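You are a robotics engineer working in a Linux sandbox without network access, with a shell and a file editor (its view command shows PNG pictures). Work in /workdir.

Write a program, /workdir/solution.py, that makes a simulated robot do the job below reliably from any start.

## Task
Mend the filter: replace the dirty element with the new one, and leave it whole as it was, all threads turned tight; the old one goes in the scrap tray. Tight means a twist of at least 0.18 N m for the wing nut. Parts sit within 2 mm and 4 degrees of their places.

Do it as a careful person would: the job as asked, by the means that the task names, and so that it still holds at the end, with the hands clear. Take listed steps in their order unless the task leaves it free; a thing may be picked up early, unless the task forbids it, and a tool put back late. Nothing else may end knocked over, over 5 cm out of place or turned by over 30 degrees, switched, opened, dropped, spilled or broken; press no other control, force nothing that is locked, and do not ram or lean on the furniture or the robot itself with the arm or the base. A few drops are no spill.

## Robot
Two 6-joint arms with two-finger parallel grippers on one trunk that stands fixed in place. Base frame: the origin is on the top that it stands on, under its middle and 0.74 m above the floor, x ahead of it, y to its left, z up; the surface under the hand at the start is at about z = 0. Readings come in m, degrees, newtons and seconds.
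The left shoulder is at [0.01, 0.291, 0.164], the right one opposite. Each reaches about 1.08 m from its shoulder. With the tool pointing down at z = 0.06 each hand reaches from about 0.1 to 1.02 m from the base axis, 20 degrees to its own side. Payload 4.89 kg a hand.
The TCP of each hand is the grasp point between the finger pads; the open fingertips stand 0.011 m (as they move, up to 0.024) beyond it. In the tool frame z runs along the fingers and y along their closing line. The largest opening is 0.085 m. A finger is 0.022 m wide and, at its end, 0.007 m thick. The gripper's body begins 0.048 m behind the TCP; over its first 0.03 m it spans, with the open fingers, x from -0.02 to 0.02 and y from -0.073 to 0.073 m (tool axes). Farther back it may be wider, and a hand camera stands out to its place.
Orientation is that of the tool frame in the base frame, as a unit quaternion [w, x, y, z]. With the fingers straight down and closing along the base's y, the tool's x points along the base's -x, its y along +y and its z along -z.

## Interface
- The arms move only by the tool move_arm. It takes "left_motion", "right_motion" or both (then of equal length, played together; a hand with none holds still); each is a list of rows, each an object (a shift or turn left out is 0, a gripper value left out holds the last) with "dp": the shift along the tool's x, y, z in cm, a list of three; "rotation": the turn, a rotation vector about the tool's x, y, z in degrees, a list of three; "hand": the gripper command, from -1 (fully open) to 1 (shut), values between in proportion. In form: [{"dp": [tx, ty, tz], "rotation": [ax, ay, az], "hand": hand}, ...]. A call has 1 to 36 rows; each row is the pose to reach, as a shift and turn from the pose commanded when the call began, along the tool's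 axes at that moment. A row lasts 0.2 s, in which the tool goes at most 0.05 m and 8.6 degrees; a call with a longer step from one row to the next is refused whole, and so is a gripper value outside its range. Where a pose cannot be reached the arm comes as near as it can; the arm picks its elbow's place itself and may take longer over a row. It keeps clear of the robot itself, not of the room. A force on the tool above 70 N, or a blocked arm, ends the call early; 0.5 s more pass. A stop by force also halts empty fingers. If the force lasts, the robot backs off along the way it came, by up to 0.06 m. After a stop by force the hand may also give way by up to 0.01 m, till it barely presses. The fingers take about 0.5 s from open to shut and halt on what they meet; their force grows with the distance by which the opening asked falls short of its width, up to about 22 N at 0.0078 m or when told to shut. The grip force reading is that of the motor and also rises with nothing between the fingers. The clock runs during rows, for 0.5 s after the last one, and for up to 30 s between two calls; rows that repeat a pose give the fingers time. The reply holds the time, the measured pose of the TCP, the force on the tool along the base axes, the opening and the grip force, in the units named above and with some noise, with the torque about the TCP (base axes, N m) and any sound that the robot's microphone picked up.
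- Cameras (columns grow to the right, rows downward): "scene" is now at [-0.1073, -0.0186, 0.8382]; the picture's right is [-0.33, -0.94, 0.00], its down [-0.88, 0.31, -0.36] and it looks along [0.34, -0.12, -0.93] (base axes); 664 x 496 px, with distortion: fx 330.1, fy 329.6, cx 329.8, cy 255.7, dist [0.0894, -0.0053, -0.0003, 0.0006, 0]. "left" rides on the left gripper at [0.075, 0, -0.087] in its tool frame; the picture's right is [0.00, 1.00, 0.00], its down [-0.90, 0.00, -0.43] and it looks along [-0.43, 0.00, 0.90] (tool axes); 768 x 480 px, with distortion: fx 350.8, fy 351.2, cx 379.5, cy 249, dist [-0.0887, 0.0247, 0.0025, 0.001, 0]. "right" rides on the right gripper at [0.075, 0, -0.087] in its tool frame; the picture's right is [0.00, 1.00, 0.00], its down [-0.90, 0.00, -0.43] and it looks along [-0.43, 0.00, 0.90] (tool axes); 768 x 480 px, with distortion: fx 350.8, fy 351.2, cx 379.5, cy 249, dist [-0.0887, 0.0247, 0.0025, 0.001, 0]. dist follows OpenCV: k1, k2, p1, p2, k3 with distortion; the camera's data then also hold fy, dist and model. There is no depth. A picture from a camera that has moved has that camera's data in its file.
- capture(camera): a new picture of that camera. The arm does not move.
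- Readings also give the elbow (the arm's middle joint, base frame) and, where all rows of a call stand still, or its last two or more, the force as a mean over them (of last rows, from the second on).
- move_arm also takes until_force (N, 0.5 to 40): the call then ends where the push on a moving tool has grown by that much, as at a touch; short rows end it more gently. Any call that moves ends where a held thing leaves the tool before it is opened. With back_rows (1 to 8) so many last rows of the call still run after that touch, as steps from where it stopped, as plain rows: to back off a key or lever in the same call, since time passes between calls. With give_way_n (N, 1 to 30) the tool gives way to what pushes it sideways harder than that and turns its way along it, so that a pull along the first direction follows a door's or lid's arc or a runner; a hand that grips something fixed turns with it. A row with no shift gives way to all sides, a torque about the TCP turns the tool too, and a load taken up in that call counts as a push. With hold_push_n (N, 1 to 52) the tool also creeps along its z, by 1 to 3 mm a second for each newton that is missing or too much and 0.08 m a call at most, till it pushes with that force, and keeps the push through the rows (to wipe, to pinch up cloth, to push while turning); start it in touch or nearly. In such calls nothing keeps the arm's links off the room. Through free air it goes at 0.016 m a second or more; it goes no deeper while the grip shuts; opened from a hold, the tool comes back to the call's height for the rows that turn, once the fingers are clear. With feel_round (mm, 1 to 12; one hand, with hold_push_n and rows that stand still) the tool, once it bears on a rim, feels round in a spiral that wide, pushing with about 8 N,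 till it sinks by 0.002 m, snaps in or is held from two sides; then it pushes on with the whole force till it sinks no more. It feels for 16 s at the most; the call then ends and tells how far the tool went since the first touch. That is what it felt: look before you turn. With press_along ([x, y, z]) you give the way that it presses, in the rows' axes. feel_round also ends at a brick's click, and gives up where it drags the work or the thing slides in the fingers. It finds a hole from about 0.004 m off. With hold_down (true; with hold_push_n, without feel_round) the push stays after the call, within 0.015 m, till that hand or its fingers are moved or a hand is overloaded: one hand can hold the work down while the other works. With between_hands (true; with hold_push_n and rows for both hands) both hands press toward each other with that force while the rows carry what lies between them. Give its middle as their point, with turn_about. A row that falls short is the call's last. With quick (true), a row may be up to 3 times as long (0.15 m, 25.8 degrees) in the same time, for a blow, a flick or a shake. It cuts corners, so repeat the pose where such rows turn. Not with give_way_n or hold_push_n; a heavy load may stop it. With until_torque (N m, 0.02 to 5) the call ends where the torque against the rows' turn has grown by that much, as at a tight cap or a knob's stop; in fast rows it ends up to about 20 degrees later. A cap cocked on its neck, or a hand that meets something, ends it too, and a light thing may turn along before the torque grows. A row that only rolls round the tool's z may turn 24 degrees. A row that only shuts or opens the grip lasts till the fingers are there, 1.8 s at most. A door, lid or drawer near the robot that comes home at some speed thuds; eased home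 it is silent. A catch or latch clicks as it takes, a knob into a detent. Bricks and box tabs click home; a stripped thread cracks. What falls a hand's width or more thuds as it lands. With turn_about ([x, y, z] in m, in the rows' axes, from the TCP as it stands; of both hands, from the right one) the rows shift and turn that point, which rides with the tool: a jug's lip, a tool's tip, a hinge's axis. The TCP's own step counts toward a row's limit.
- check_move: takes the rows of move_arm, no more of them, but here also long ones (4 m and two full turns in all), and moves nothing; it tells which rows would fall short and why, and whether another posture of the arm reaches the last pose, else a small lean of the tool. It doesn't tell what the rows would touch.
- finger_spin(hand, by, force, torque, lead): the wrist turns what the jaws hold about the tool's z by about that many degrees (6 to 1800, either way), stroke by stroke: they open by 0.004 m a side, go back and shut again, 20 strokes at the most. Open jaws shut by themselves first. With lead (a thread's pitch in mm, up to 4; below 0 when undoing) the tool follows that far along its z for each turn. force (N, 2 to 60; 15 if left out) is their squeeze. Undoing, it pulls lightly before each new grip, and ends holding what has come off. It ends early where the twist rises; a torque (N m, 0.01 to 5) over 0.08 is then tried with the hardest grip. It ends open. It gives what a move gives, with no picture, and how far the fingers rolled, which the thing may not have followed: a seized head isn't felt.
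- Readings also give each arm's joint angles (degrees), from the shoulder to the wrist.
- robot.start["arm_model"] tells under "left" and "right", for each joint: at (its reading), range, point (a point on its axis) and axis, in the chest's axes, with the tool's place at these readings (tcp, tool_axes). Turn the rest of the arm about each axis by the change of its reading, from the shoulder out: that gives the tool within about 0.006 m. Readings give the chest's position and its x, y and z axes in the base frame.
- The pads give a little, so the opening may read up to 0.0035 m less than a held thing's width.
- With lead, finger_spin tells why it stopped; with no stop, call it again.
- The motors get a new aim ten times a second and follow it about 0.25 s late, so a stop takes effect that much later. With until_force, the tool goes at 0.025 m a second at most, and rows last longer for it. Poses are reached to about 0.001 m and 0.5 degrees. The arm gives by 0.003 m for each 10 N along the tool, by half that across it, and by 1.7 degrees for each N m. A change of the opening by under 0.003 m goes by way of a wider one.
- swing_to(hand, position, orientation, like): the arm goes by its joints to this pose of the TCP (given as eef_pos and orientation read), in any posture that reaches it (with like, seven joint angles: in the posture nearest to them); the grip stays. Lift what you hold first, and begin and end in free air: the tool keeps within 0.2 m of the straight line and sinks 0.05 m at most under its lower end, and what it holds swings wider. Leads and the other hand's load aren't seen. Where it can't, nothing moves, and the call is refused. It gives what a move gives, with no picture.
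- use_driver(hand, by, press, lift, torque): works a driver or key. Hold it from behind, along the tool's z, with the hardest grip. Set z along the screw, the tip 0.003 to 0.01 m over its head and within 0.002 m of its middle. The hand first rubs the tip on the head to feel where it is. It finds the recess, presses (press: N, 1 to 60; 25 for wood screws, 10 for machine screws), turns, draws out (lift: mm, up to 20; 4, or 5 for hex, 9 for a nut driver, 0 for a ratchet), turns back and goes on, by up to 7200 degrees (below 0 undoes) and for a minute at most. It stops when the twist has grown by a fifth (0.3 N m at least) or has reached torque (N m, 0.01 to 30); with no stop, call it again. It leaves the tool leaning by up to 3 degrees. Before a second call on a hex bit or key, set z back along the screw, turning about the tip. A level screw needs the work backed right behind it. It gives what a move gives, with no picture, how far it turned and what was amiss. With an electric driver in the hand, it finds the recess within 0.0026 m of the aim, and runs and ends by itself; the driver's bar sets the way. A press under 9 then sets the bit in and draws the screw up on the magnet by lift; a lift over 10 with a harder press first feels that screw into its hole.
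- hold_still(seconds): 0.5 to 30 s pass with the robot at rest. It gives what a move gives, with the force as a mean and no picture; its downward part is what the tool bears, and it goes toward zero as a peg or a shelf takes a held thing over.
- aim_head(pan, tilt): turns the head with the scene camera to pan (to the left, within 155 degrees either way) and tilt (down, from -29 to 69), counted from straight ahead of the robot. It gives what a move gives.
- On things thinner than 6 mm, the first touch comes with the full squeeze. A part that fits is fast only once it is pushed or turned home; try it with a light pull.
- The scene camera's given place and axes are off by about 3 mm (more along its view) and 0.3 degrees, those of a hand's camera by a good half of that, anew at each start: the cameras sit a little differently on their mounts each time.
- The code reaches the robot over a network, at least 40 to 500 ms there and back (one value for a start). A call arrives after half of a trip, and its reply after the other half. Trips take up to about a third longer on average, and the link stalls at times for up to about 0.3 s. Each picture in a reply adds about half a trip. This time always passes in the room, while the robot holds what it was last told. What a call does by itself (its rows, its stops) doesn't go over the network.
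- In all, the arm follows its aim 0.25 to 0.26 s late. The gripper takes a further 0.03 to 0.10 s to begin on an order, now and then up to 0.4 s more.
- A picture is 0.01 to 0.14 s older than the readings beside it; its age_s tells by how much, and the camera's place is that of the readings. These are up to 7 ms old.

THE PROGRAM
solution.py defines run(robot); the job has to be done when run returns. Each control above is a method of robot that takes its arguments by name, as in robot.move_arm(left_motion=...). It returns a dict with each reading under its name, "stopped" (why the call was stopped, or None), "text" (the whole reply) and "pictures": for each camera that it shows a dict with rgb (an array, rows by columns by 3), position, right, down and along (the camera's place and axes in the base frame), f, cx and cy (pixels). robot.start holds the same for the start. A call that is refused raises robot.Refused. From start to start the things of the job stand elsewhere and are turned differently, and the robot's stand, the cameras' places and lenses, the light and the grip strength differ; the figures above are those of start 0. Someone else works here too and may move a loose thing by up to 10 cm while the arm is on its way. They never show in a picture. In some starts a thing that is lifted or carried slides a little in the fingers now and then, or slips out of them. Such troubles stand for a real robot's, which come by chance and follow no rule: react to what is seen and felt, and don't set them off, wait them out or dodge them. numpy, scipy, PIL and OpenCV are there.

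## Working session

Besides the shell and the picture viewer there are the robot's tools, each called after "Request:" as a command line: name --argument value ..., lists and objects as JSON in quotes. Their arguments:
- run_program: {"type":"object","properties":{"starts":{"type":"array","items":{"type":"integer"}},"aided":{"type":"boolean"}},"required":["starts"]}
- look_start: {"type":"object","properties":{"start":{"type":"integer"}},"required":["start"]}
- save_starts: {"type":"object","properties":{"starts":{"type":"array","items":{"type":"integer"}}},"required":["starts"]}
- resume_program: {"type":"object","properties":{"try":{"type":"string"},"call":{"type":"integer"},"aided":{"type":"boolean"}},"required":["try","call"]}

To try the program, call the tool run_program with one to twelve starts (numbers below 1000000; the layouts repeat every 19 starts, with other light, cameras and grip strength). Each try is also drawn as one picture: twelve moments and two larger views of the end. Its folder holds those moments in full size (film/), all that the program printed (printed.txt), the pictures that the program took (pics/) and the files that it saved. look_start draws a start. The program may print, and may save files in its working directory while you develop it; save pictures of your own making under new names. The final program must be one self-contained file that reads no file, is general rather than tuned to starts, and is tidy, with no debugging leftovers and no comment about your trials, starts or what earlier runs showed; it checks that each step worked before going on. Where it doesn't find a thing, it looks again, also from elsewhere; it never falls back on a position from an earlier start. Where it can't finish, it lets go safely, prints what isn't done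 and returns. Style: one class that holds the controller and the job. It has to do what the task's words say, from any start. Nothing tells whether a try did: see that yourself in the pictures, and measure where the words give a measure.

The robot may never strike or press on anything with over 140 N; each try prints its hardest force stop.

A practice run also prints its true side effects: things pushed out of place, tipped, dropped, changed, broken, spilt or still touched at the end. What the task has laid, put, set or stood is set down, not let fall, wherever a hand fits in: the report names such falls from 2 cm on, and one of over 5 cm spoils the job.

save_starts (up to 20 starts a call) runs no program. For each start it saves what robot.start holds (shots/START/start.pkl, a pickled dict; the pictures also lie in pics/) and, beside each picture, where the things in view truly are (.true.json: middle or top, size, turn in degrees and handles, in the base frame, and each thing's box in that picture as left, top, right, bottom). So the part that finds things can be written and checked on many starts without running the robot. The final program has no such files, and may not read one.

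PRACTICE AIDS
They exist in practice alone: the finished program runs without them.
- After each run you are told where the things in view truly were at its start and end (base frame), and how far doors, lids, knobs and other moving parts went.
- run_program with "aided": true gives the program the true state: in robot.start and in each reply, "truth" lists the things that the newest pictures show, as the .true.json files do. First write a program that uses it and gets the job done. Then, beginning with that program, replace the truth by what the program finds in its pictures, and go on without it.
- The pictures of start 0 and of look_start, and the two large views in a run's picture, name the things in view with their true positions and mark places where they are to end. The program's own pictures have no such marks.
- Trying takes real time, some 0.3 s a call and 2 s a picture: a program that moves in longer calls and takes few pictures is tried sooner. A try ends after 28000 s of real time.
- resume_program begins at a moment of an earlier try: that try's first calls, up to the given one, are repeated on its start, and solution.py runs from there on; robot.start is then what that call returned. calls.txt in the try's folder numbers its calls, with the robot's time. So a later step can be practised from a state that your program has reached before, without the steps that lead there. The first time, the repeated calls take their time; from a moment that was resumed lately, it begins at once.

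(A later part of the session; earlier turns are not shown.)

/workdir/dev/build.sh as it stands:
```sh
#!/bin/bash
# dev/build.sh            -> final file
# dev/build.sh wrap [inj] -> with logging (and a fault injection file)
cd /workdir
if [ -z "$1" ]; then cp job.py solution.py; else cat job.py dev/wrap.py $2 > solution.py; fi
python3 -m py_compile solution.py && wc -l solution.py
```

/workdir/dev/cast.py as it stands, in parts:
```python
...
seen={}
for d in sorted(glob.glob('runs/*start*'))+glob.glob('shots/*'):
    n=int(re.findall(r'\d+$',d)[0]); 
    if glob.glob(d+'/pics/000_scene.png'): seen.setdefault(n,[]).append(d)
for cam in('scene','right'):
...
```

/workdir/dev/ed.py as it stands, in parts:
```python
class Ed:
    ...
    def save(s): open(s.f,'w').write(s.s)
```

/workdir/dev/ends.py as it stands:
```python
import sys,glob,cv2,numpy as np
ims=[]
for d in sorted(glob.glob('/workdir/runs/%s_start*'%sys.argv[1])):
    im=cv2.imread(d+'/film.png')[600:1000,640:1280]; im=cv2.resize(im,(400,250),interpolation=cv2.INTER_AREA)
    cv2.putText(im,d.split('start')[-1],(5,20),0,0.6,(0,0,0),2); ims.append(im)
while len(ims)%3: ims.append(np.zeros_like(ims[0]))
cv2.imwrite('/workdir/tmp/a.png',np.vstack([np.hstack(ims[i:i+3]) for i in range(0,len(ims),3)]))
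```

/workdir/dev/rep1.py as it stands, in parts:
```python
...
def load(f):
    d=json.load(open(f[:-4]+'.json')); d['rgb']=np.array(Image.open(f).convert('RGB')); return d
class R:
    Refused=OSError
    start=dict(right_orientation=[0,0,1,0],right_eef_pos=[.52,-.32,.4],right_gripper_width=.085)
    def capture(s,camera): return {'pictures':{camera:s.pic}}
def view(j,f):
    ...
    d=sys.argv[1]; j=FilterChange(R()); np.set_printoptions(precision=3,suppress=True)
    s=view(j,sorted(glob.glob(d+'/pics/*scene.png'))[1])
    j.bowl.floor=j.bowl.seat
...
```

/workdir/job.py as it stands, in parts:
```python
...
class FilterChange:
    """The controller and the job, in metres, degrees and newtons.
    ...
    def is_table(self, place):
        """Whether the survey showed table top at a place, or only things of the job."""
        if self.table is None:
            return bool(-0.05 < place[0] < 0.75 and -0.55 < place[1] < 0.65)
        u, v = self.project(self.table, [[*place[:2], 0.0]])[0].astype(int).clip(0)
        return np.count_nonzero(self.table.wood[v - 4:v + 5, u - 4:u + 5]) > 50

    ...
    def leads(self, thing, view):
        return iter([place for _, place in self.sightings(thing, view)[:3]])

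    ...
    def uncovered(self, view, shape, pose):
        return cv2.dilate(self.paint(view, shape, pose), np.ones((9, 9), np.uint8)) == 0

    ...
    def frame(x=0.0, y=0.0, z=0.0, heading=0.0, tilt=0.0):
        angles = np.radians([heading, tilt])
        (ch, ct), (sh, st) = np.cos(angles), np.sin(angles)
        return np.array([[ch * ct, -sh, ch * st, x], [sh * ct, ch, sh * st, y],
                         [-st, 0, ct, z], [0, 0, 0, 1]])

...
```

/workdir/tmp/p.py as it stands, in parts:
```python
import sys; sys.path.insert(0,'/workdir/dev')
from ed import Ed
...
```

```bash
cd /workdir && cat > dev/rep2.py <<'EOF'
import sys,re; sys.path.insert(0,'/workdir/dev')
from rep1 import *
np.set_printoptions(precision=3,suppress=True,linewidth=160)
def truth(n):
    T={}
    for k in glob.glob('shots/*'):
        if int(k[6:])%19==n%19:
            for o in json.load(open(k+'/pics/000_scene.true.json'))['things']:
                T.setdefault(o['name'].replace('filter ',''),np.array([*o.get('centre',o.get('top'))[:2],o['yaw']]))
    return T
seen={}
if sys.argv[1]=='runs':
    for d in sorted(glob.glob('runs/*start*')):
        fs=sorted(glob.glob(d+'/pics/*scene.png'))
        if len(fs)>1 and int(d[5:8])>=15 and int(fs[1][-13:-10])<20: seen[int(re.findall(r'\d+$',d)[0])]=fs[1]
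else:
    for d in glob.glob('shots/5*'): seen[int(d[6:])]=d+'/pics/000_scene.png'
rows=[]
for n,f in sorted(seen.items()):
    j=FilterChange(R()); T=truth(n)
    R.start['right_eef_pos']=[.52,-.32,.4]
    s=view(j,f); j.bowl.floor=j.bowl.seat; row=[n]
    for t in (j.leaflet,j.tray,j.new,j.bowl):
        t.place=next(j.leads(t,s),None); row.append(np.nan if t.place is None else np.linalg.norm(t.place[:2]-T[t.name][:2]))
    row.append(np.nan if j.leaflet.place is None else abs(j.leaflet.place[3]-T['leaflet'][2]-90))
    j.base.place=np.array([*T['bowl'][:2],.003,0,0]); j.bowl.floor=0
    for t in j.parts+[j.tray,j.base]:
        if t.place is not None: s.wood|=~j.uncovered(s,t.shape,j.frame(*t.place))
    j.table=s
    row.append(max([x for x in np.arange(0.3, 1, 0.01) for y in (-0.4, 0.45) if j.is_table((x, y))],default=0))
    row.append(np.mean([j.is_table((x,y)) for x in np.arange(.14,.33,.02) for y in np.arange(-.25,.3,.03)]))
    row+=list(j.table_colour['scene'])
    rows.append(row)
A=np.array(rows); np.save('tmp/rep2_%s.npy'%sys.argv[1],A); print(len(A)); print(np.nanpercentile(A[:,1:],[0,5,50,95,100],axis=0))
bad=~(A[:,1:5]<.02).all(1)|~(A[:,5]<4)|(abs(A[:,6]-np.median(A[:,6]))>.1)|(A[:,7]<.9)
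print(bad.sum()); print(A[bad][:25])
EOF
time python3 dev/rep2.py runs; time python3 dev/rep2.py shots
```

```text
87
[[ 0.011  0.001  0.     0.     0.     0.63   0.905  0.031 -0.32   4.832]
 [ 0.012  0.001  0.001  0.001  0.021  0.639  0.928  0.087 -0.3    4.896]
 [ 0.018  0.004  0.005  0.004  0.29   0.69   1.     0.145 -0.255  5.039]
 [ 0.027  0.009  0.009  0.008  0.845  0.73   1.     0.198 -0.18   5.163]
 [ 0.032  0.011  0.01   0.01   1.037  0.74   1.     0.209 -0.161  5.272]]
33
[[   6.       0.023    0.004    0.005    0.004    0.447    0.68     1.       0.147   -0.258    4.946]
 [  10.       0.022    0.003    0.006    0.005    0.298    0.72     0.963    0.156   -0.244    4.893]
 [  13.       0.022    0.004    0.006    0.004    0.309    0.67     1.       0.136   -0.228    5.085]
 [  14.       0.021    0.003    0.007    0.004    0.053    0.67     1.       0.176   -0.259    4.964]
 [  15.       0.021    0.005    0.005    0.004    0.221    0.72     1.       0.146   -0.246    4.961]
 [  17.       0.024    0.004    0.007    0.006    0.588    0.71     1.       0.145   -0.275    4.96 ]
 [  18.       0.023    0.007    0.006    0.006    0.217    0.67     0.995    0.132   -0.199    5.082]
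 [ 102.       0.021    0.001    0.003    0.001    0.583    0.73     1.       0.165   -0.279    5.125]
 [ 103.       0.026    0.007    0.009    0.008    0.437    0.67     0.937    0.166   -0.256    5.016]
 [ 104.       0.024    0.006    0.005    0.004    0.2      0.72     1.       0.167   -0.28     4.971]
 [ 105.       0.032    0.008    0.009    0.01     0.732    0.71     0.947    0.133   -0.239    5.067]
 [ 109.       0.023    0.004    0.005    0.005    0.473    0.67     1.       0.092   -0.206    4.999]
 [ 112.       0.025    0.007    0.006    0.007    0.01     0.72     1.       0.159   -0.269    5.148]
 [ 113.       0.025    0.009    0.008    0.008    0.03     0.67     0.989    0.136   -0.255    4.956]
 [ 115.       0.023    0.004    0.005    0.005    0.641    0.67     1.       0.094   -0.184    5.202]
 [ 117.       0.021    0.004    0.002    0.002    0.543    0.73     1.       0.164   -0.262    5.025]
 [ 121.       0.024    0.006    0.009    0.007    0.037    0.72     1.       0.123   -0.257    5.034]
 [ 129.       0.031    0.01     0.01     0.009    0.587    0.71     1.       0.15    -0.212    5.214]
 [ 134.       0.025    0.005    0.005    0.005    0.775    0.67     1.       0.138   -0.253    5.007]
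 [ 137.       0.021    0.005    0.005    0.005    0.469    0.68     0.921    0.071   -0.199    5.02 ]
 [ 140.       0.023    0.005    0.004    0.006    0.343    0.72     1.       0.122   -0.189    5.096]
 [ 144.       0.024    0.003    0.004    0.004    0.859    0.72     1.       0.139   -0.284    4.982]
 [ 146.       0.024    0.007    0.007    0.007    0.28     0.67     0.995    0.162   -0.279    4.983]
 [2003.       0.022    0.004    0.005    0.005    0.202    0.67     0.942    0.118   -0.223    5.069]
 [2004.       0.027    0.008    0.008    0.008    0.29     0.72     1.       0.197   -0.299    5.012]]
101
[[ 0.008  0.001  0.001  0.     0.001  0.62   0.889  0.009 -0.33   4.798]
 [ 0.011  0.002  0.002  0.001  0.033  0.67   0.905  0.092 -0.305  4.845]
 [ 0.019  0.004  0.005  0.004  0.39   0.69   0.974  0.142 -0.245  4.976]
 [ 0.025  0.009  0.01   0.009  1.363  0.74   1.     0.194 -0.19   5.136]
 [ 0.03   0.013  0.012  0.011  2.807  0.99   1.     0.228 -0.149  5.184]]
50
[[   5.       0.02     0.002    0.002    0.003    0.286    0.68     0.974    0.162   -0.301    4.82 ]
 [5001.       0.02     0.003    0.003    0.004    0.461    0.68     0.895    0.177   -0.316    4.937]
 [5003.       0.021    0.003    0.003    0.004    1.1      0.68     0.984    0.161   -0.23     4.955]
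 [5005.       0.015    0.004    0.006    0.004    0.201    0.88     0.963    0.15    -0.251    5.007]
 [5006.       0.022    0.006    0.006    0.006    0.376    0.73     1.       0.18    -0.285    4.819]
 [5007.       0.021    0.003    0.003    0.001    0.669    0.73     0.953    0.123   -0.206    4.932]
 [5008.       0.021    0.001    0.002    0.001    0.278    0.73     0.968    0.145   -0.2      5.008]
 [5009.       0.02     0.005    0.004    0.005    0.448    0.62     0.937    0.162   -0.29     5.056]
 [5010.       0.02     0.001    0.005    0.003    0.417    0.69     0.989    0.139   -0.227    4.853]
 [5011.       0.021    0.004    0.005    0.005    0.767    0.68     0.995    0.148   -0.224    4.882]
 [5018.       0.023    0.004    0.002    0.005    0.234    0.72     0.979    0.172   -0.293    5.018]
 [5022.       0.023    0.002    0.001    0.003    0.604    0.67     0.995    0.108   -0.215    4.995]
 [5023.       0.022    0.003    0.004    0.005    0.782    0.73     0.974    0.148   -0.265    4.968]
 [5025.       0.024    0.004    0.007    0.005    1.251    0.72     1.       0.149   -0.263    4.988]
 [5027.       0.03     0.007    0.009    0.008    0.654    0.72     0.984    0.115   -0.252    5.05 ]
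 [5028.       0.013    0.003    0.003    0.002    0.565    0.99     0.942    0.131   -0.246    5.018]
 [5029.       0.02     0.002    0.004    0.004    0.944    0.68     0.984    0.123   -0.225    5.013]
 [5030.       0.022    0.004    0.005    0.005    0.243    0.68     0.984    0.228   -0.33     4.896]
 [5031.       0.024    0.005    0.003    0.003    1.466    0.72     0.979    0.143   -0.241    5.074]
 [5033.       0.026    0.006    0.005    0.007    0.25     0.72     0.984    0.2     -0.325    4.896]
 [5034.       0.022    0.004    0.005    0.004    0.17     0.67     0.974    0.125   -0.232    5.003]
 [5043.       0.022    0.004    0.005    0.004    0.047    0.67     0.947    0.127   -0.259    5.007]
 [5044.       0.021    0.009    0.008    0.009    0.349    0.73     1.       0.138   -0.269    4.95 ]
 [5047.       0.023    0.007    0.007    0.006    0.333    0.62     0.921    0.158   -0.279    4.956]
 [5048.       0.023    0.004    0.007    0.005    0.054    0.68     0.984    0.106   -0.226    5.072]]
real	0m30.704s
user	0m30.307s
sys	0m1.187s

real	0m42.151s
user	0m42.269s
sys	0m0.870s
```

```bash
cd /workdir && cat > dev/rep3.py <<'EOF'
import sys,re; sys.path.insert(0,'/workdir/dev'); sys.path.insert(0,'/workdir/tmp')
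from rep1 import *
import job_042
np.set_printoptions(precision=2,suppress=True,linewidth=160)
rows=[]
for d in sorted(glob.glob('runs/042*')+glob.glob('runs/034*')+glob.glob('runs/028*')):
    j=FilterChange(R()); o=job_042.FilterChange(R()); D=[]
    for f in sorted(glob.glob(d+'/pics/*right.png'))[1:]:
        a,b=view(j,f),view(o,f); D.append([(a.red-b.red).mean(),(a.blue-b.blue).mean(),(a.light-b.light).mean()])
    rows.append([int(re.findall(r'\d+$',d)[0]),len(D),*np.abs(D).max(0)])
A=np.array(rows); print(len(A),A[:,1].sum(),A[:,2:].max(0)); print(A[(A[:,2:4]>.015).any(1)|(A[:,4]>.06)])
rows=[]
for d in glob.glob('shots/5???'):
    j=FilterChange(R()); v=view(j,d+'/pics/000_right.png'); im=j.robot.pic['rgb']
    g=cv2.cvtColor(im,cv2.COLOR_RGB2GRAY).astype(np.float32); n=np.median(np.abs(g-cv2.medianBlur(g,3))[300:,300:460])
    rows.append([int(d[6:]),*j.table_colour['right'],(im[v.wood].max(1)>=254).mean(),np.std((v.red-cv2.blur(v.red,(7,7)))[v.wood])*100])
A=np.array(rows); print(np.percentile(A[:,1:],[0,5,50,95,100],axis=0))
for c,nm in enumerate(['r-g','b-g','g','sat','noise'],1):
    o=A[np.argsort(A[:,c])]; print(nm,[(int(r[0]),round(r[c],2)) for r in (*o[:3],*o[-3:])])
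S=np.load('tmp/rep2_shots.npy')
for c,nm in zip((8,9,10),['r-g','b-g','g']):
    o=S[np.argsort(S[:,c])]; print('scene',nm,[(int(r[0]),round(r[c],2)) for r in (*o[:2],*o[-2:])])
EOF
python3 dev/rep3.py 2>&1 | sed 's/np.float64//g'
```

```text
numpy/_core/fromnumeric.py:3860: RuntimeWarning: Mean of empty slice.
  return _methods._mean(a, axis=axis, dtype=dtype,
numpy/_core/_methods.py:136: RuntimeWarning: invalid value encountered in divide
  ret = um.true_divide(
36 994.0 [0.01 0.01 0.06]
[]
Traceback (most recent call last):
  File "/workdir/dev/rep3.py", line 14, in <module>
    j=FilterChange(R()); v=view(j,d+'/pics/000_right.png'); im=j.robot.pic['rgb']
                           ~~~~^^^^^^^^^^^^^^^^^^^^^^^^^^^
  File "/workdir/dev/rep1.py", line 19, in view
    return j.look(cam)
           ~~~~~~^^^^^
  File "/workdir/job.py", line 712, in look
    self.balance(view, rgb, camera)
    ~~~~~~~~~~~~^^^^^^^^^^^^^^^^^^^
  File "/workdir/job.py", line 728, in balance
    raise RuntimeError("the table is not in sight")
RuntimeError: the table is not in sight
```

```bash
cd /workdir && cat > dev/rep4.py <<'EOF'
import sys,re; sys.path.insert(0,'/workdir/dev')
from rep1 import *
np.set_printoptions(precision=2,suppress=True,linewidth=160)
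rows=[]
for d in glob.glob('shots/5???'):
    j=FilterChange(R()); blk=j.block; j.block=lambda xs,ys,zs: blk((.1,.45),np.linspace(-.55,.1,7),zs) if xs==(0.1,0.33) else blk(xs,ys,zs)
    v=view(j,d+'/pics/000_right.png'); im=j.robot.pic['rgb']
    rows.append([int(d[6:]),*j.table_colour['right'],(im[v.wood].max(1)>=254).mean(),np.std((v.red-cv2.blur(v.red,(7,7)))[v.wood])*100])
A=np.array(rows); print(np.percentile(A[:,1:],[0,5,50,95,100],axis=0))
for c,nm in enumerate(['r-g','b-g','g','sat','noise'],1):
    o=A[np.argsort(A[:,c])]; print(nm,[(int(r[0]),round(r[c],2)) for r in (*o[:3],*o[-3:])])
S=np.load('tmp/rep2_shots.npy')
for c,nm in zip((8,9,10),['r-g','b-g','g']):
    o=S[np.argsort(S[:,c])]; print('scene',nm,[(int(r[0]),round(r[c],2)) for r in (*o[:2],*o[-2:])])
EOF
python3 dev/rep4.py 2>&1 | sed 's/np.float64//g'; dev/build.sh; awk 'length>100' job.py
```

```text
numpy/_core/fromnumeric.py:3860: RuntimeWarning: Mean of empty slice.
  return _methods._mean(a, axis=axis, dtype=dtype,
numpy/_core/_methods.py:136: RuntimeWarning: invalid value encountered in divide
  ret = um.true_divide(
Traceback (most recent call last):
  File "/workdir/dev/rep4.py", line 7, in <module>
    v=view(j,d+'/pics/000_right.png'); im=j.robot.pic['rgb']
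  File "/workdir/dev/rep1.py", line 19, in view
    return j.look(cam)
           ~~~~~~^^^^^
  File "/workdir/job.py", line 712, in look
    self.balance(view, rgb, camera)
    ~~~~~~~~~~~~^^^^^^^^^^^^^^^^^^^
  File "/workdir/job.py", line 728, in balance
    raise RuntimeError("the table is not in sight")
RuntimeError: the table is not in sight
1113 solution.py
```

```bash
cd /workdir && sed -i 's/blk((.1,.45),np.linspace(-.55,.1,7),zs)/blk((.3,.6),np.linspace(-.6,-.35,7),zs)/' dev/rep4.py && python3 dev/rep4.py 2>&1 | sed 's/np.float64//g' | tail -16
```

```text
[[-0.02 -0.33  4.86  0.    0.46]
 [ 0.07 -0.3   4.97  0.    0.5 ]
 [ 0.14 -0.25  5.11  0.    0.64]
 [ 0.19 -0.17  5.24  0.    0.78]
 [ 0.22 -0.03  5.34  0.04  0.85]]
r-g [(5029, (-0.02)), (5075, (0.0)), (5071, (0.0)), (5010, (0.2)), (5030, (0.21)), (5046, (0.22))]
b-g [(5030, (-0.33)), (5089, (-0.33)), (5010, (-0.31)), (5016, (-0.15)), (5071, (-0.04)), (5075, (-0.03))]
g [(5069, (4.86)), (5064, (4.89)), (5076, (4.92)), (5081, (5.26)), (5041, (5.27)), (5050, (5.34))]
sat [(5092, (0.0)), (5058, (0.0)), (5030, (0.0)), (5047, (0.0)), (5050, (0.03)), (5097, (0.04))]
noise [(5083, (0.46)), (5029, (0.47)), (5001, (0.48)), (5074, (0.82)), (5030, (0.85)), (5028, (0.85))]
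scene r-g [(5071, (0.01)), (5036, (0.06)), (5052, (0.22)), (5030, (0.23))]
scene b-g [(5030, (-0.33)), (5015, (-0.33)), (5051, (-0.16)), (5071, (-0.15))]
scene g [(5079, (4.8)), (5006, (4.82)), (5013, (5.17)), (5083, (5.18))]
```

Request:
run_program --starts '[5029,5075,5071,5030,5046,5050,5097,5069,5015,5036,5028,3005]'

```text
start 5029: the program ran to its end; ended at 529 s after 349 calls; force stops 0; side effects: none; picture: runs/048_start5029/film.png
truly, at the start (base frame, m): new element middle [0.217, 0.258, 0.023], turned 115.0 degrees; filter bowl middle [0.185, 0.1, 0.06], turned -90.0 degrees; wing nut middle [0.185, 0.1, 0.101], turned -90.0 degrees; scrap tray top [0.159, -0.117, 0.004], turned -120.0 degrees; leaflet middle [0.483, 0.116, 0.133], turned -110.0 degrees
truly, at the end (base frame, m): filter bowl middle [0.185, 0.101, 0.06], turned -90.0 degrees; wing nut middle [0.185, 0.1, 0.101], turned -85.0 degrees; dirty element middle [0.156, -0.118, 0.027], turned 135.0 degrees; scrap tray top [0.159, -0.117, 0.004], turned -120.0 degrees; scrap tray middle [0.159, -0.117, 0.013], turned -120.0 degrees; leaflet middle [0.483, 0.116, 0.133], turned -110.0 degrees
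The filter is mended.

start 5075: the program ran to its end; ended at 506 s after 349 calls; force stops 0; side effects: none; picture: runs/048_start5075/film.png
truly, at the start (base frame, m): new element middle [0.159, 0.215, 0.023], turned 64.0 degrees; filter bowl middle [0.235, 0.05, 0.06], turned -90.0 degrees; wing nut middle [0.235, 0.05, 0.101], turned -90.0 degrees; scrap tray top [0.202, -0.136, 0.004], turned -83.0 degrees; leaflet middle [0.516, -0.053, 0.133], turned -97.0 degrees
truly, at the end (base frame, m): filter bowl middle [0.236, 0.051, 0.06], turned -91.0 degrees; wing nut middle [0.235, 0.05, 0.101], turned 91.0 degrees; dirty element middle [0.197, -0.133, 0.027], turned 135.0 degrees; scrap tray top [0.202, -0.136, 0.004], turned -83.0 degrees; scrap tray middle [0.202, -0.136, 0.013], turned -83.0 degrees; leaflet middle [0.516, -0.053, 0.133], turned -97.0 degrees
The filter is mended.

start 5071: the program ran to its end; ended at 687 s after 407 calls; force stops 0; side effects: none; picture: runs/048_start5071/film.png
truly, at the start (base frame, m): new element middle [0.202, 0.169, 0.023], turned 21.0 degrees; filter bowl middle [0.235, 0.05, 0.06], turned -90.0 degrees; wing nut middle [0.235, 0.05, 0.101], turned -90.0 degrees; scrap tray top [0.308, -0.146, 0.004], turned -95.0 degrees; leaflet middle [0.525, -0.09, 0.133], turned -102.0 degrees; scrap tray middle [0.308, -0.146, 0.013], turned -95.0 degrees
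truly, at the end (base frame, m): filter bowl middle [0.235, 0.049, 0.06], turned -90.0 degrees; wing nut middle [0.235, 0.05, 0.101], turned -88.0 degrees; dirty element middle [0.306, -0.146, 0.027], turned 149.0 degrees; scrap tray top [0.308, -0.146, 0.004], turned -95.0 degrees; scrap tray middle [0.308, -0.146, 0.013], turned -95.0 degrees; leaflet middle [0.525, -0.09, 0.133], turned -102.0 degrees
The filter is mended.

start 5030: the program ran to its end; ended at 521 s after 364 calls; force stops 0; side effects: none; picture: runs/048_start5030/film.png
truly, at the start (base frame, m): new element middle [0.277, 0.167, 0.023], turned -150.0 degrees; filter bowl middle [0.185, 0.0, 0.06], turned -90.0 degrees; wing nut middle [0.185, 0.0, 0.101], turned -90.0 degrees; scrap tray top [0.217, -0.158, 0.004], turned -77.0 degrees; leaflet middle [0.474, -0.085, 0.133], turned -80.0 degrees
truly, at the end (base frame, m): filter bowl middle [0.185, 0.0, 0.06], turned -90.0 degrees; wing nut middle [0.185, 0.0, 0.101], turned -84.0 degrees; dirty element middle [0.215, -0.157, 0.027], turned 150.0 degrees; scrap tray top [0.217, -0.158, 0.004], turned -77.0 degrees; scrap tray middle [0.217, -0.158, 0.013], turned -77.0 degrees; leaflet middle [0.474, -0.085, 0.133], turned -80.0 degrees
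The filter is mended.

start 5046: the program ran to its end; ended at 683 s after 375 calls; force stops 0; side effects: none; picture: runs/048_start5046/film.png
truly, at the start (base frame, m): new element middle [0.268, 0.182, 0.023], turned -146.0 degrees; filter bowl middle [0.235, 0.05, 0.06], turned -90.0 degrees; wing nut middle [0.235, 0.05, 0.101], turned -90.0 degrees; scrap tray top [0.218, -0.092, 0.004], turned -70.0 degrees; leaflet middle [0.533, 0.157, 0.133], turned -91.0 degrees
truly, at the end (base frame, m): new element middle [0.235, 0.05, 0.059], turned -146.0 degrees; filter bowl middle [0.234, 0.05, 0.06], turned -90.0 degrees; wing nut middle [0.235, 0.05, 0.101], turned -102.0 degrees; dirty element middle [0.214, -0.09, 0.027], turned 150.0 degrees; scrap tray top [0.218, -0.092, 0.004], turned -70.0 degrees; scrap tray middle [0.218, -0.092, 0.013], turned -70.0 degrees; leaflet middle [0.533, 0.157, 0.133], turned -91.0 degrees
The filter is mended.

start 5050: the program ran to its end; ended at 634 s after 404 calls; force stops 0; side effects: none; picture: runs/048_start5050/film.png
truly, at the start (base frame, m): new element middle [0.343, 0.133, 0.023], turned -96.0 degrees; filter bowl middle [0.235, 0.1, 0.06], turned -90.0 degrees; wing nut middle [0.235, 0.1, 0.101], turned -90.0 degrees; scrap tray top [0.28, -0.033, 0.004], turned -68.0 degrees; leaflet middle [0.565, 0.046, 0.133], turned -85.0 degrees; scrap tray middle [0.28, -0.033, 0.013], turned -68.0 degrees
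truly, at the end (base frame, m): new element middle [0.235, 0.1, 0.059], turned -96.0 degrees; filter bowl middle [0.235, 0.101, 0.06], turned -90.0 degrees; wing nut middle [0.235, 0.1, 0.101], turned 100.0 degrees; dirty element middle [0.28, -0.032, 0.027], turned 140.0 degrees; scrap tray top [0.28, -0.033, 0.004], turned -68.0 degrees; scrap tray middle [0.28, -0.033, 0.013], turned -68.0 degrees; leaflet middle [0.565, 0.046, 0.133], turned -85.0 degrees
The filter is mended.

start 5097: the program ran to its end; ended at 551 s after 387 calls; force stops 0; side effects: none; picture: runs/048_start5097/film.png
truly, at the start (base frame, m): new element middle [0.324, 0.066, 0.023], turned 80.0 degrees; filter bowl middle [0.185, 0.1, 0.06], turned -90.0 degrees; wing nut middle [0.185, 0.1, 0.101], turned -90.0 degrees; scrap tray top [0.176, -0.089, 0.004], turned -95.0 degrees; leaflet middle [0.518, 0.017, 0.133], turned -78.0 degrees
truly, at the end (base frame, m): new element middle [0.185, 0.1, 0.059], turned 81.0 degrees; filter bowl middle [0.185, 0.101, 0.06], turned -87.0 degrees; wing nut middle [0.185, 0.1, 0.101], turned 86.0 degrees; dirty element middle [0.171, -0.09, 0.027], turned 135.0 degrees; scrap tray top [0.176, -0.089, 0.004], turned -95.0 degrees; scrap tray middle [0.176, -0.089, 0.013], turned -95.0 degrees; leaflet middle [0.518, 0.017, 0.133], turned -78.0 degrees
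The filter is mended.

start 5069: the program ran to its end; ended at 652 s after 393 calls; force stops 0; side effects: none; picture: runs/048_start5069/film.png
truly, at the start (base frame, m): new element middle [0.343, 0.133, 0.023], turned -96.0 degrees; filter bowl middle [0.235, 0.1, 0.06], turned -90.0 degrees; wing nut middle [0.235, 0.1, 0.101], turned -90.0 degrees; scrap tray top [0.28, -0.033, 0.004], turned -68.0 degrees; leaflet middle [0.565, 0.046, 0.133], turned -85.0 degrees; scrap tray middle [0.28, -0.033, 0.013], turned -68.0 degrees
truly, at the end (base frame, m): filter bowl middle [0.236, 0.1, 0.06], turned -90.0 degrees; wing nut middle [0.235, 0.1, 0.101], turned -92.0 degrees; dirty element middle [0.274, -0.031, 0.027], turned 165.0 degrees; scrap tray top [0.28, -0.033, 0.004], turned -68.0 degrees; scrap tray middle [0.28, -0.033, 0.013], turned -68.0 degrees; leaflet middle [0.565, 0.046, 0.133], turned -85.0 degrees
The filter is mended.

start 5015: the program ran to its end; ended at 697 s after 442 calls; force stops 0; side effects: none; picture: runs/048_start5015/film.png
truly, at the start (base frame, m): new element middle [0.16, 0.172, 0.023], turned 46.0 degrees; filter bowl middle [0.185, 0.05, 0.06], turned -90.0 degrees; wing nut middle [0.185, 0.05, 0.101], turned -90.0 degrees; scrap tray top [0.202, -0.123, 0.004], turned -109.0 degrees; leaflet middle [0.452, 0.096, 0.133], turned -80.0 degrees
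truly, at the end (base frame, m): filter bowl middle [0.185, 0.05, 0.06], turned -106.0 degrees; wing nut middle [0.185, 0.05, 0.101], turned -91.0 degrees; dirty element middle [0.197, -0.124, 0.027], turned 135.0 degrees; scrap tray top [0.202, -0.123, 0.004], turned -109.0 degrees; scrap tray middle [0.202, -0.123, 0.013], turned -109.0 degrees; leaflet middle [0.452, 0.096, 0.133], turned -80.0 degrees
The filter is mended.

start 5036: the program ran to its end; ended at 567 s after 367 calls; force stops 0; side effects: none; picture: runs/048_start5036/film.png
truly, at the start (base frame, m): new element middle [0.31, 0.202, 0.023], turned 136.0 degrees; filter bowl middle [0.185, 0.1, 0.06], turned -90.0 degrees; wing nut middle [0.185, 0.1, 0.101], turned -90.0 degrees; scrap tray top [0.186, -0.133, 0.004], turned -53.0 degrees; leaflet middle [0.491, 0.103, 0.133], turned -87.0 degrees
truly, at the end (base frame, m): new element middle [0.185, 0.1, 0.059], turned 137.0 degrees; filter bowl middle [0.186, 0.1, 0.06], turned -90.0 degrees; wing nut middle [0.185, 0.1, 0.101], turned -93.0 degrees; dirty element middle [0.179, -0.131, 0.027], turned 150.0 degrees; scrap tray top [0.186, -0.133, 0.004], turned -53.0 degrees; scrap tray middle [0.186, -0.133, 0.013], turned -53.0 degrees; leaflet middle [0.491, 0.103, 0.133], turned -87.0 degrees
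The filter is mended.

start 5028: the program ran to its end; ended at 625 s after 423 calls; force stops 0; side effects: none; picture: runs/048_start5028/film.png
truly, at the start (base frame, m): new element middle [0.098, 0.125, 0.023], turned 69.0 degrees; filter bowl middle [0.135, 0.0, 0.06], turned -90.0 degrees; wing nut middle [0.135, 0.0, 0.101], turned -90.0 degrees; scrap tray top [0.099, -0.152, 0.004], turned -113.0 degrees; leaflet middle [0.423, -0.112, 0.133], turned -75.0 degrees
truly, at the end (base frame, m): filter bowl middle [0.135, 0.0, 0.06], turned -60.0 degrees; wing nut middle [0.135, 0.0, 0.101], turned -92.0 degrees; dirty element middle [0.09, -0.153, 0.027], turned 121.0 degrees; scrap tray top [0.099, -0.152, 0.004], turned -113.0 degrees; scrap tray middle [0.099, -0.152, 0.013], turned -113.0 degrees; leaflet middle [0.423, -0.112, 0.133], turned -75.0 degrees
The filter is mended.

start 3005: the program ran to its end; ended at 621 s after 380 calls; force stops 0; side effects: none; picture: runs/048_start3005/film.png
truly, at the start (base frame, m): new element middle [0.217, 0.259, 0.023], turned 114.0 degrees; filter bowl middle [0.235, 0.1, 0.06], turned -90.0 degrees; wing nut middle [0.235, 0.1, 0.101], turned -90.0 degrees; scrap tray top [0.224, -0.038, 0.004], turned -74.0 degrees; leaflet middle [0.525, 0.072, 0.133], turned -86.0 degrees; scrap tray middle [0.224, -0.038, 0.013], turned -74.0 degrees
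truly, at the end (base frame, m): filter bowl middle [0.235, 0.101, 0.06], turned -90.0 degrees; wing nut middle [0.235, 0.1, 0.101], turned -94.0 degrees; dirty element middle [0.221, -0.038, 0.027], turned 150.0 degrees; scrap tray top [0.224, -0.038, 0.004], turned -74.0 degrees; scrap tray middle [0.224, -0.038, 0.013], turned -74.0 degrees; leaflet middle [0.525, 0.072, 0.133], turned -86.0 degrees
The filter is mended.
```

```bash
cd /workdir && cp job.py tmp/final_048.py && python3 dev/ends.py 048
```

```text
(no output)
```

View /workdir/tmp/a.png

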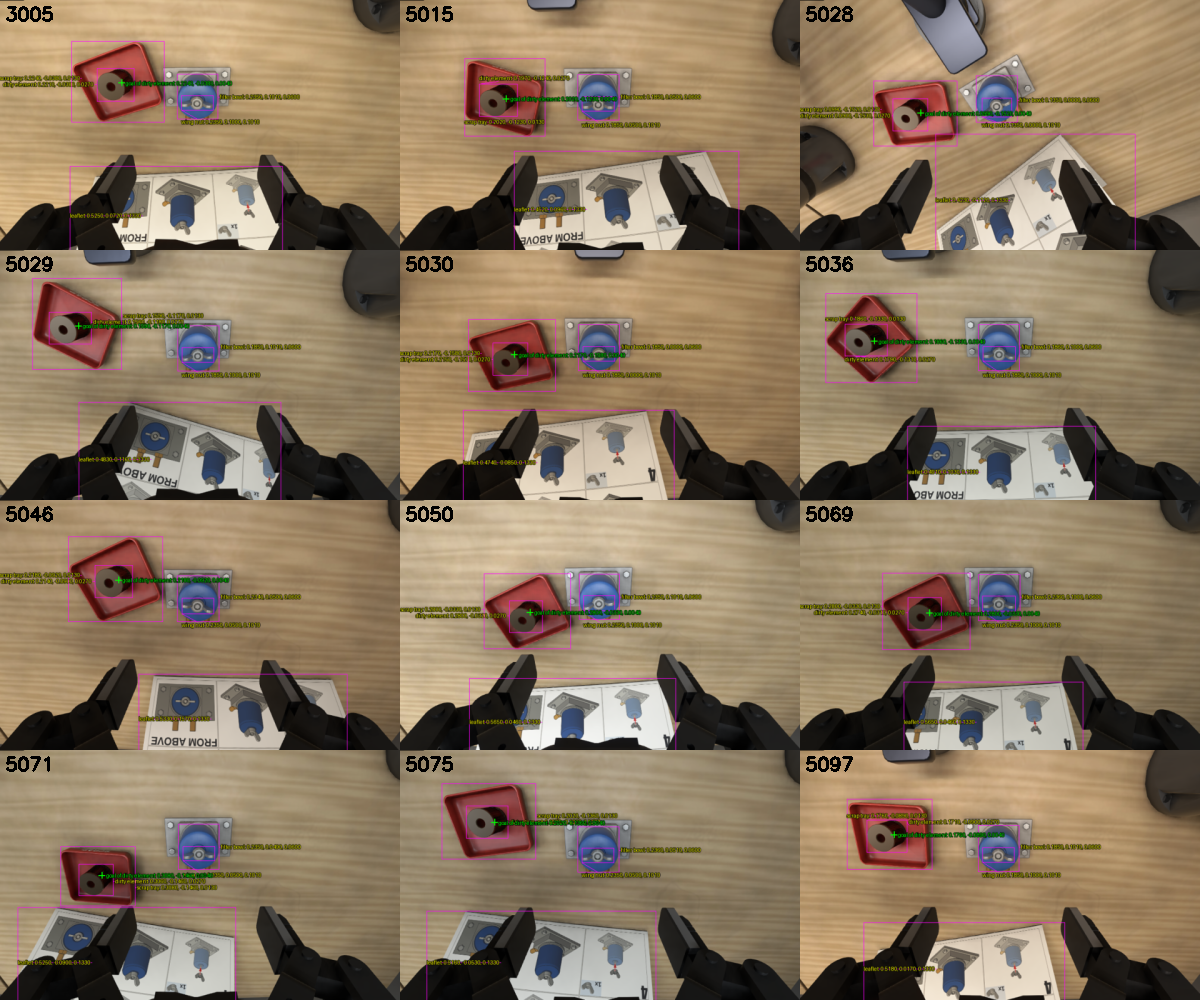

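Request:
run_program --starts '[70001,70002,70003,70004,70005,70006,70007,70008,70009,70010,70011,70012]'

```text
start 70001: the program ran to its end; ended at 519 s after 337 calls; force stops 0; side effects: none; picture: runs/049_start70001/film.png
truly, at the start (base frame, m): new element middle [0.324, 0.066, 0.023], turned 80.0 degrees; filter bowl middle [0.185, 0.1, 0.06], turned -90.0 degrees; wing nut middle [0.185, 0.1, 0.101], turned -90.0 degrees; scrap tray top [0.176, -0.089, 0.004], turned -95.0 degrees; leaflet middle [0.518, 0.017, 0.133], turned -78.0 degrees
truly, at the end (base frame, m): filter bowl middle [0.184, 0.1, 0.06], turned -90.0 degrees; wing nut middle [0.185, 0.1, 0.101], turned -98.0 degrees; dirty element middle [0.174, -0.088, 0.027], turned 135.0 degrees; scrap tray top [0.176, -0.089, 0.004], turned -95.0 degrees; scrap tray middle [0.176, -0.089, 0.013], turned -95.0 degrees; leaflet middle [0.518, 0.017, 0.133], turned -78.0 degrees
The filter is mended.

start 70002: the program ran to its end; ended at 500 s after 348 calls; force stops 0; side effects: none; picture: runs/049_start70002/film.png
truly, at the start (base frame, m): new element middle [0.202, 0.126, 0.023], turned 100.0 degrees; filter bowl middle [0.185, 0.0, 0.06], turned -90.0 degrees; wing nut middle [0.185, 0.0, 0.101], turned -90.0 degrees; scrap tray top [0.237, -0.127, 0.004], turned -64.0 degrees; leaflet middle [0.481, 0.027, 0.133], turned -76.0 degrees
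truly, at the end (base frame, m): filter bowl middle [0.185, 0.0, 0.06], turned -90.0 degrees; wing nut middle [0.185, 0.0, 0.101], turned -91.0 degrees; dirty element middle [0.231, -0.124, 0.027], turned 135.0 degrees; scrap tray top [0.237, -0.127, 0.004], turned -64.0 degrees; scrap tray middle [0.237, -0.127, 0.013], turned -64.0 degrees; leaflet middle [0.481, 0.027, 0.133], turned -76.0 degrees
The filter is mended.

start 70003: the program ran to its end; ended at 551 s after 343 calls; force stops 0; side effects: none; picture: runs/049_start70003/film.png
truly, at the start (base frame, m): new element middle [0.163, 0.23, 0.023], turned -46.0 degrees; filter bowl middle [0.235, 0.05, 0.06], turned -90.0 degrees; wing nut middle [0.235, 0.05, 0.101], turned -90.0 degrees; scrap tray top [0.206, -0.136, 0.004], turned -121.0 degrees; leaflet middle [0.5, 0.004, 0.133], turned -75.0 degrees
truly, at the end (base frame, m): filter bowl middle [0.236, 0.051, 0.06], turned -90.0 degrees; wing nut middle [0.235, 0.05, 0.101], turned -97.0 degrees; dirty element middle [0.202, -0.135, 0.027], turned 135.0 degrees; scrap tray top [0.206, -0.136, 0.004], turned -121.0 degrees; scrap tray middle [0.206, -0.136, 0.013], turned -121.0 degrees; leaflet middle [0.5, 0.004, 0.133], turned -75.0 degrees
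The filter is mended.

start 70004: the program ran to its end; ended at 918 s after 471 calls; force stops 0; side effects: none; picture: runs/049_start70004/film.png
truly, at the start (base frame, m): new element middle [0.208, 0.178, 0.023], turned 62.0 degrees; filter bowl middle [0.185, 0.0, 0.06], turned -90.0 degrees; wing nut middle [0.185, 0.0, 0.101], turned -90.0 degrees; scrap tray top [0.139, -0.153, 0.004], turned -101.0 degrees; leaflet middle [0.42, -0.086, 0.133], turned -83.0 degrees
truly, at the end (base frame, m): filter bowl middle [0.185, 0.0, 0.06], turned 121.0 degrees; wing nut middle [0.185, 0.0, 0.101], turned -86.0 degrees; dirty element middle [0.138, -0.153, 0.027], turned 116.0 degrees; scrap tray top [0.139, -0.153, 0.004], turned -101.0 degrees; scrap tray middle [0.139, -0.153, 0.013], turned -101.0 degrees; leaflet middle [0.42, -0.086, 0.133], turned -83.0 degrees
The filter is mended.

start 70005: the program ran to its end; ended at 597 s after 401 calls; force stops 0; side effects: none; picture: runs/049_start70005/film.png
truly, at the start (base frame, m): new element middle [0.339, 0.033, 0.023], turned 4.0 degrees; filter bowl middle [0.235, 0.0, 0.06], turned -90.0 degrees; wing nut middle [0.235, 0.0, 0.101], turned -90.0 degrees; scrap tray top [0.276, -0.129, 0.004], turned -78.0 degrees; leaflet middle [0.546, 0.029, 0.133], turned -76.0 degrees
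truly, at the end (base frame, m): new element middle [0.235, 0.0, 0.059], turned 4.0 degrees; filter bowl middle [0.235, 0.0, 0.06], turned 149.0 degrees; wing nut middle [0.235, 0.0, 0.101], turned -87.0 degrees; dirty element middle [0.274, -0.13, 0.027], turned 120.0 degrees; scrap tray top [0.276, -0.129, 0.004], turned -78.0 degrees; scrap tray middle [0.276, -0.129, 0.013], turned -78.0 degrees; leaflet middle [0.546, 0.029, 0.133], turned -76.0 degrees
The filter is mended.

start 70006: the program ran to its end; ended at 1017 s after 567 calls; force stops 0; side effects: none; picture: runs/049_start70006/film.png
truly, at the start (base frame, m): new element middle [0.113, 0.194, 0.023], turned -175.0 degrees; filter bowl middle [0.235, 0.1, 0.06], turned -90.0 degrees; wing nut middle [0.235, 0.1, 0.101], turned -90.0 degrees; scrap tray top [0.203, -0.04, 0.004], turned -100.0 degrees; leaflet middle [0.411, 0.227, 0.133], turned -83.0 degrees; scrap tray middle [0.203, -0.04, 0.013], turned -100.0 degrees
truly, at the end (base frame, m): filter bowl middle [0.236, 0.099, 0.06], turned -90.0 degrees; wing nut middle [0.2, 0.27, 0.011], turned -45.0 degrees; dirty element middle [0.2, -0.042, 0.027], turned 150.0 degrees; scrap tray top [0.203, -0.04, 0.004], turned -100.0 degrees; leaflet middle [0.411, 0.227, 0.133], turned -83.0 degrees; scrap tray middle [0.203, -0.04, 0.013], turned -100.0 degrees
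Stopped: the wing nut could not be put in its place. Not done: tighten the wing nut, check the result.

start 70007: the program ran to its end; ended at 662 s after 359 calls; force stops 0; side effects: none; picture: runs/049_start70007/film.png
truly, at the start (base frame, m): new element middle [0.268, 0.182, 0.023], turned -146.0 degrees; filter bowl middle [0.235, 0.05, 0.06], turned -90.0 degrees; wing nut middle [0.235, 0.05, 0.101], turned -90.0 degrees; scrap tray top [0.218, -0.092, 0.004], turned -70.0 degrees; leaflet middle [0.533, 0.158, 0.133], turned -91.0 degrees; scrap tray middle [0.218, -0.092, 0.013], turned -70.0 degrees
truly, at the end (base frame, m): filter bowl middle [0.235, 0.05, 0.06], turned -91.0 degrees; wing nut middle [0.235, 0.05, 0.101], turned -113.0 degrees; dirty element middle [0.216, -0.089, 0.027], turned 150.0 degrees; scrap tray top [0.218, -0.092, 0.004], turned -70.0 degrees; scrap tray middle [0.218, -0.092, 0.013], turned -70.0 degrees; leaflet middle [0.533, 0.158, 0.133], turned -91.0 degrees
The filter is mended.

start 70008: the program ran to its end; ended at 635 s after 370 calls; force stops 0; side effects: none; picture: runs/049_start70008/film.png
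truly, at the start (base frame, m): new element middle [0.098, 0.125, 0.023], turned 69.0 degrees; filter bowl middle [0.135, 0.0, 0.06], turned -90.0 degrees; wing nut middle [0.135, 0.0, 0.101], turned -90.0 degrees; scrap tray top [0.099, -0.152, 0.004], turned -113.0 degrees; leaflet middle [0.423, -0.112, 0.133], turned -75.0 degrees
truly, at the end (base frame, m): filter bowl middle [0.135, 0.0, 0.06], turned -91.0 degrees; wing nut middle [0.135, 0.0, 0.101], turned -108.0 degrees; dirty element middle [0.089, -0.154, 0.027], turned 120.0 degrees; scrap tray top [0.099, -0.152, 0.004], turned -113.0 degrees; scrap tray middle [0.099, -0.152, 0.013], turned -113.0 degrees; leaflet middle [0.423, -0.112, 0.133], turned -75.0 degrees
The filter is mended.

start 70009: the program ran to its end; ended at 616 s after 344 calls; force stops 0; side effects: none; picture: runs/049_start70009/film.png
truly, at the start (base frame, m): new element middle [0.217, 0.258, 0.023], turned 115.0 degrees; filter bowl middle [0.185, 0.1, 0.06], turned -90.0 degrees; wing nut middle [0.185, 0.1, 0.101], turned -90.0 degrees; scrap tray top [0.159, -0.117, 0.004], turned -120.0 degrees; leaflet middle [0.483, 0.116, 0.133], turned -110.0 degrees; scrap tray middle [0.159, -0.117, 0.013], turned -120.0 degrees
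truly, at the end (base frame, m): filter bowl middle [0.185, 0.101, 0.06], turned -90.0 degrees; wing nut middle [0.185, 0.1, 0.101], turned 81.0 degrees; dirty element middle [0.153, -0.117, 0.027], turned 135.0 degrees; scrap tray top [0.159, -0.117, 0.004], turned -120.0 degrees; scrap tray middle [0.159, -0.117, 0.013], turned -120.0 degrees; leaflet middle [0.483, 0.116, 0.133], turned -110.0 degrees
The filter is mended.

start 70010: the program ran to its end; ended at 534 s after 350 calls; force stops 0; side effects: none; picture: runs/049_start70010/film.png
truly, at the start (base frame, m): new element middle [0.277, 0.167, 0.023], turned -150.0 degrees; filter bowl middle [0.185, 0.0, 0.06], turned -90.0 degrees; wing nut middle [0.185, 0.0, 0.101], turned -90.0 degrees; scrap tray top [0.217, -0.158, 0.004], turned -77.0 degrees; leaflet middle [0.474, -0.085, 0.133], turned -80.0 degrees
truly, at the end (base frame, m): filter bowl middle [0.185, 0.0, 0.06], turned -86.0 degrees; wing nut middle [0.185, 0.0, 0.101], turned -90.0 degrees; dirty element middle [0.216, -0.155, 0.027], turned 117.0 degrees; scrap tray top [0.217, -0.158, 0.004], turned -77.0 degrees; scrap tray middle [0.217, -0.158, 0.013], turned -77.0 degrees; leaflet middle [0.474, -0.085, 0.133], turned -80.0 degrees
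The filter is mended.

start 70011: the program ran to its end; ended at 951 s after 531 calls; force stops 0; side effects: none; picture: runs/049_start70011/film.png
truly, at the start (base frame, m): new element middle [0.343, 0.133, 0.023], turned -96.0 degrees; filter bowl middle [0.235, 0.1, 0.06], turned -90.0 degrees; wing nut middle [0.235, 0.1, 0.101], turned -90.0 degrees; scrap tray top [0.279, -0.033, 0.004], turned -68.0 degrees; leaflet middle [0.565, 0.046, 0.133], turned -85.0 degrees; scrap tray middle [0.279, -0.033, 0.013], turned -68.0 degrees
truly, at the end (base frame, m): new element middle [0.235, 0.1, 0.059], turned -96.0 degrees; filter bowl middle [0.235, 0.1, 0.06], turned -50.0 degrees; wing nut middle [0.235, 0.1, 0.101], turned -93.0 degrees; dirty element middle [0.276, -0.033, 0.027], turned 150.0 degrees; scrap tray top [0.279, -0.033, 0.004], turned -68.0 degrees; scrap tray middle [0.279, -0.033, 0.013], turned -68.0 degrees; leaflet middle [0.565, 0.046, 0.133], turned -85.0 degrees
The filter is mended.

start 70012: the program ran to its end; ended at 534 s after 325 calls; force stops 0; side effects: none; picture: runs/049_start70012/film.png
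truly, at the start (base frame, m): new element middle [0.104, 0.133, 0.023], turned -69.0 degrees; filter bowl middle [0.235, 0.05, 0.06], turned -90.0 degrees; wing nut middle [0.235, 0.05, 0.101], turned -90.0 degrees; scrap tray top [0.317, -0.126, 0.004], turned -66.0 degrees; leaflet middle [0.561, 0.061, 0.133], turned -89.0 degrees; scrap tray middle [0.317, -0.126, 0.013], turned -66.0 degrees
truly, at the end (base frame, m): filter bowl middle [0.235, 0.05, 0.06], turned -90.0 degrees; wing nut middle [0.235, 0.05, 0.101], turned -87.0 degrees; dirty element middle [0.312, -0.124, 0.027], turned 135.0 degrees; scrap tray top [0.317, -0.126, 0.004], turned -66.0 degrees; scrap tray middle [0.317, -0.126, 0.013], turned -66.0 degrees; leaflet middle [0.561, 0.061, 0.133], turned -89.0 degrees
The filter is mended.
```

```bash
cd /workdir && d=runs/049_start70006; awk '$1>=255{printf "%s:%s ", $1, substr($4,1,2)}' $d/calls.txt | cut -c1-2200; echo; ls $d/pics | grep png | tr '\n' ' '; python3 - <<'EOF'
from PIL import Image, ImageDraw
import glob
fs=sorted(glob.glob('runs/049_start70006/pics/*right.png'))[-30:]
W,H=256,160
im=Image.new('RGB',(6*W,5*H))
for i,f in enumerate(fs):
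    t=Image.open(f).convert('RGB').crop((154,60,614,348)).resize((W,H)); ImageDraw.Draw(t).text((3,3),f[-13:-10],fill='black'); im.paste(t,((i%6)*W,(i//6)*H))
im.save('tmp/a.png')
EOF
```

```text
255:mo 256:mo 257:mo 258:mo 259:mo 260:ch 261:mo 262:mo 263:mo 264:mo 265:mo 266:mo 267:mo 268:mo 269:mo 270:mo 271:ch 272:mo 273:mo 274:mo 275:ca 276:ch 277:mo 278:mo 279:mo 280:mo 281:mo 282:mo 283:mo 284:mo 285:mo 286:mo 287:ch 288:mo 289:mo 290:mo 291:ca 292:ch 293:ch 294:ch 295:mo 296:mo 297:ca 298:ch 299:mo 300:ca 301:ch 302:mo 303:ca 304:ch 305:mo 306:mo 307:ca 308:ch 309:mo 310:ca 311:ch 312:mo 313:ca 314:ch 315:mo 316:ca 317:mo 318:ai 319:ca 320:ai 321:ca 322:ai 323:ca 324:ch 325:mo 326:mo 327:mo 328:mo 329:mo 330:mo 331:mo 332:mo 333:mo 334:mo 335:mo 336:mo 337:ch 338:mo 339:mo 340:mo 341:ca 342:ch 343:mo 344:mo 345:mo 346:mo 347:mo 348:mo 349:mo 350:mo 351:mo 352:mo 353:ch 354:mo 355:mo 356:mo 357:ca 358:ch 359:mo 360:mo 361:mo 362:mo 363:mo 364:mo 365:mo 366:mo 367:mo 368:mo 369:ch 370:mo 371:mo 372:ca 373:ch 374:mo 375:mo 376:mo 377:mo 378:mo 379:mo 380:mo 381:mo 382:mo 383:mo 384:mo 385:ch 386:mo 387:mo 388:mo 389:ca 390:ch 391:mo 392:mo 393:mo 394:mo 395:mo 396:mo 397:mo 398:mo 399:mo 400:mo 401:mo 402:ch 403:mo 404:mo 405:ca 406:ch 407:ch 408:ch 409:mo 410:mo 411:ca 412:ch 413:mo 414:ca 415:ch 416:mo 417:ca 418:ch 419:mo 420:mo 421:ca 422:ch 423:mo 424:mo 425:ca 426:ch 427:mo 428:mo 429:ca 430:ch 431:mo 432:ca 433:mo 434:ai 435:ca 436:ai 437:ca 438:ai 439:ca 440:ch 441:mo 442:mo 443:mo 444:mo 445:mo 446:mo 447:mo 448:mo 449:mo 450:mo 451:mo 452:ch 453:mo 454:mo 455:mo 456:ca 457:mo 458:mo 459:mo 460:mo 461:mo 462:mo 463:mo 464:mo 465:mo 466:mo 467:mo 468:mo 469:mo 470:mo 471:mo 472:mo 473:mo 474:mo 475:ch 476:mo 477:mo 478:ca 479:mo 480:mo 481:mo 482:mo 483:mo 484:mo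 485:mo 486:mo 487:mo 488:mo 489:mo 490:mo 491:mo 492:mo 493:mo 494:mo 495:mo 496:mo 497:ch 498:mo 499:mo 500:ca 501:mo 502:mo 503:mo 504:mo 505:mo 506:mo 507:mo 508:mo 509:mo 510:mo 511:mo 512:mo 513:mo 514:mo 515:mo 516:mo 517:mo 518:mo 519:mo 520:mo 521:ch 522:mo 523:mo 524:ca 525:ch 526:mo 527:ca 528:ch 529:mo 530:ca 531:ch 532:mo 533:ca 534:ch 535:mo 536:mo 537:ca 538:ch 539:mo 540:ca 541:ch 542:mo 543:mo 544:ca 545:ch 546:mo 547:ca 548:mo 549:ai 550:ca 551:ai 552:ca 553:ai 554:ca 555:ch 556:mo 557:mo 558:mo 559:mo 560:mo 561:mo 562:mo 563:mo 564:mo 565:mo 566:mo 567:mo 

000_left.png 000_right.png 000_scene.png 010_scene.png 015_right.png 018_right.png 022_right.png 023_right.png 026_right.png 175_right.png 179_right.png 188_right.png 190_right.png 193_right.png 198_right.png 202_right.png 221_right.png 224_right.png 227_right.png 231_right.png 253_right.png 257_right.png 260_right.png 265_right.png 269_right.png 272_right.png 276_right.png 280_right.png 284_scene.png 287_scene.png 289_scene.png 317_right.png 334_right.png 341_right.png 344_right.png 347_right.png 351_right.png 354_right.png 358_right.png 361_right.png 364_scene.png 366_scene.png 368_scene.png 386_right.png 403_right.png 419_right.png 437_right.png 454_right.png 460_right.png 463_right.png 466_right.png 470_right.png 475_right.png 479_right.png 482_right.png 485_scene.png 487_scene.png 489_scene.png 506_right.png 529_right.png 552_right.png 576_right.png 580_right.png 583_right.png 586_right.png 590_right.png 593_right.png 597_right.png 600_right.png 603_scene.png 605_scene.png 607_scene.png 
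```

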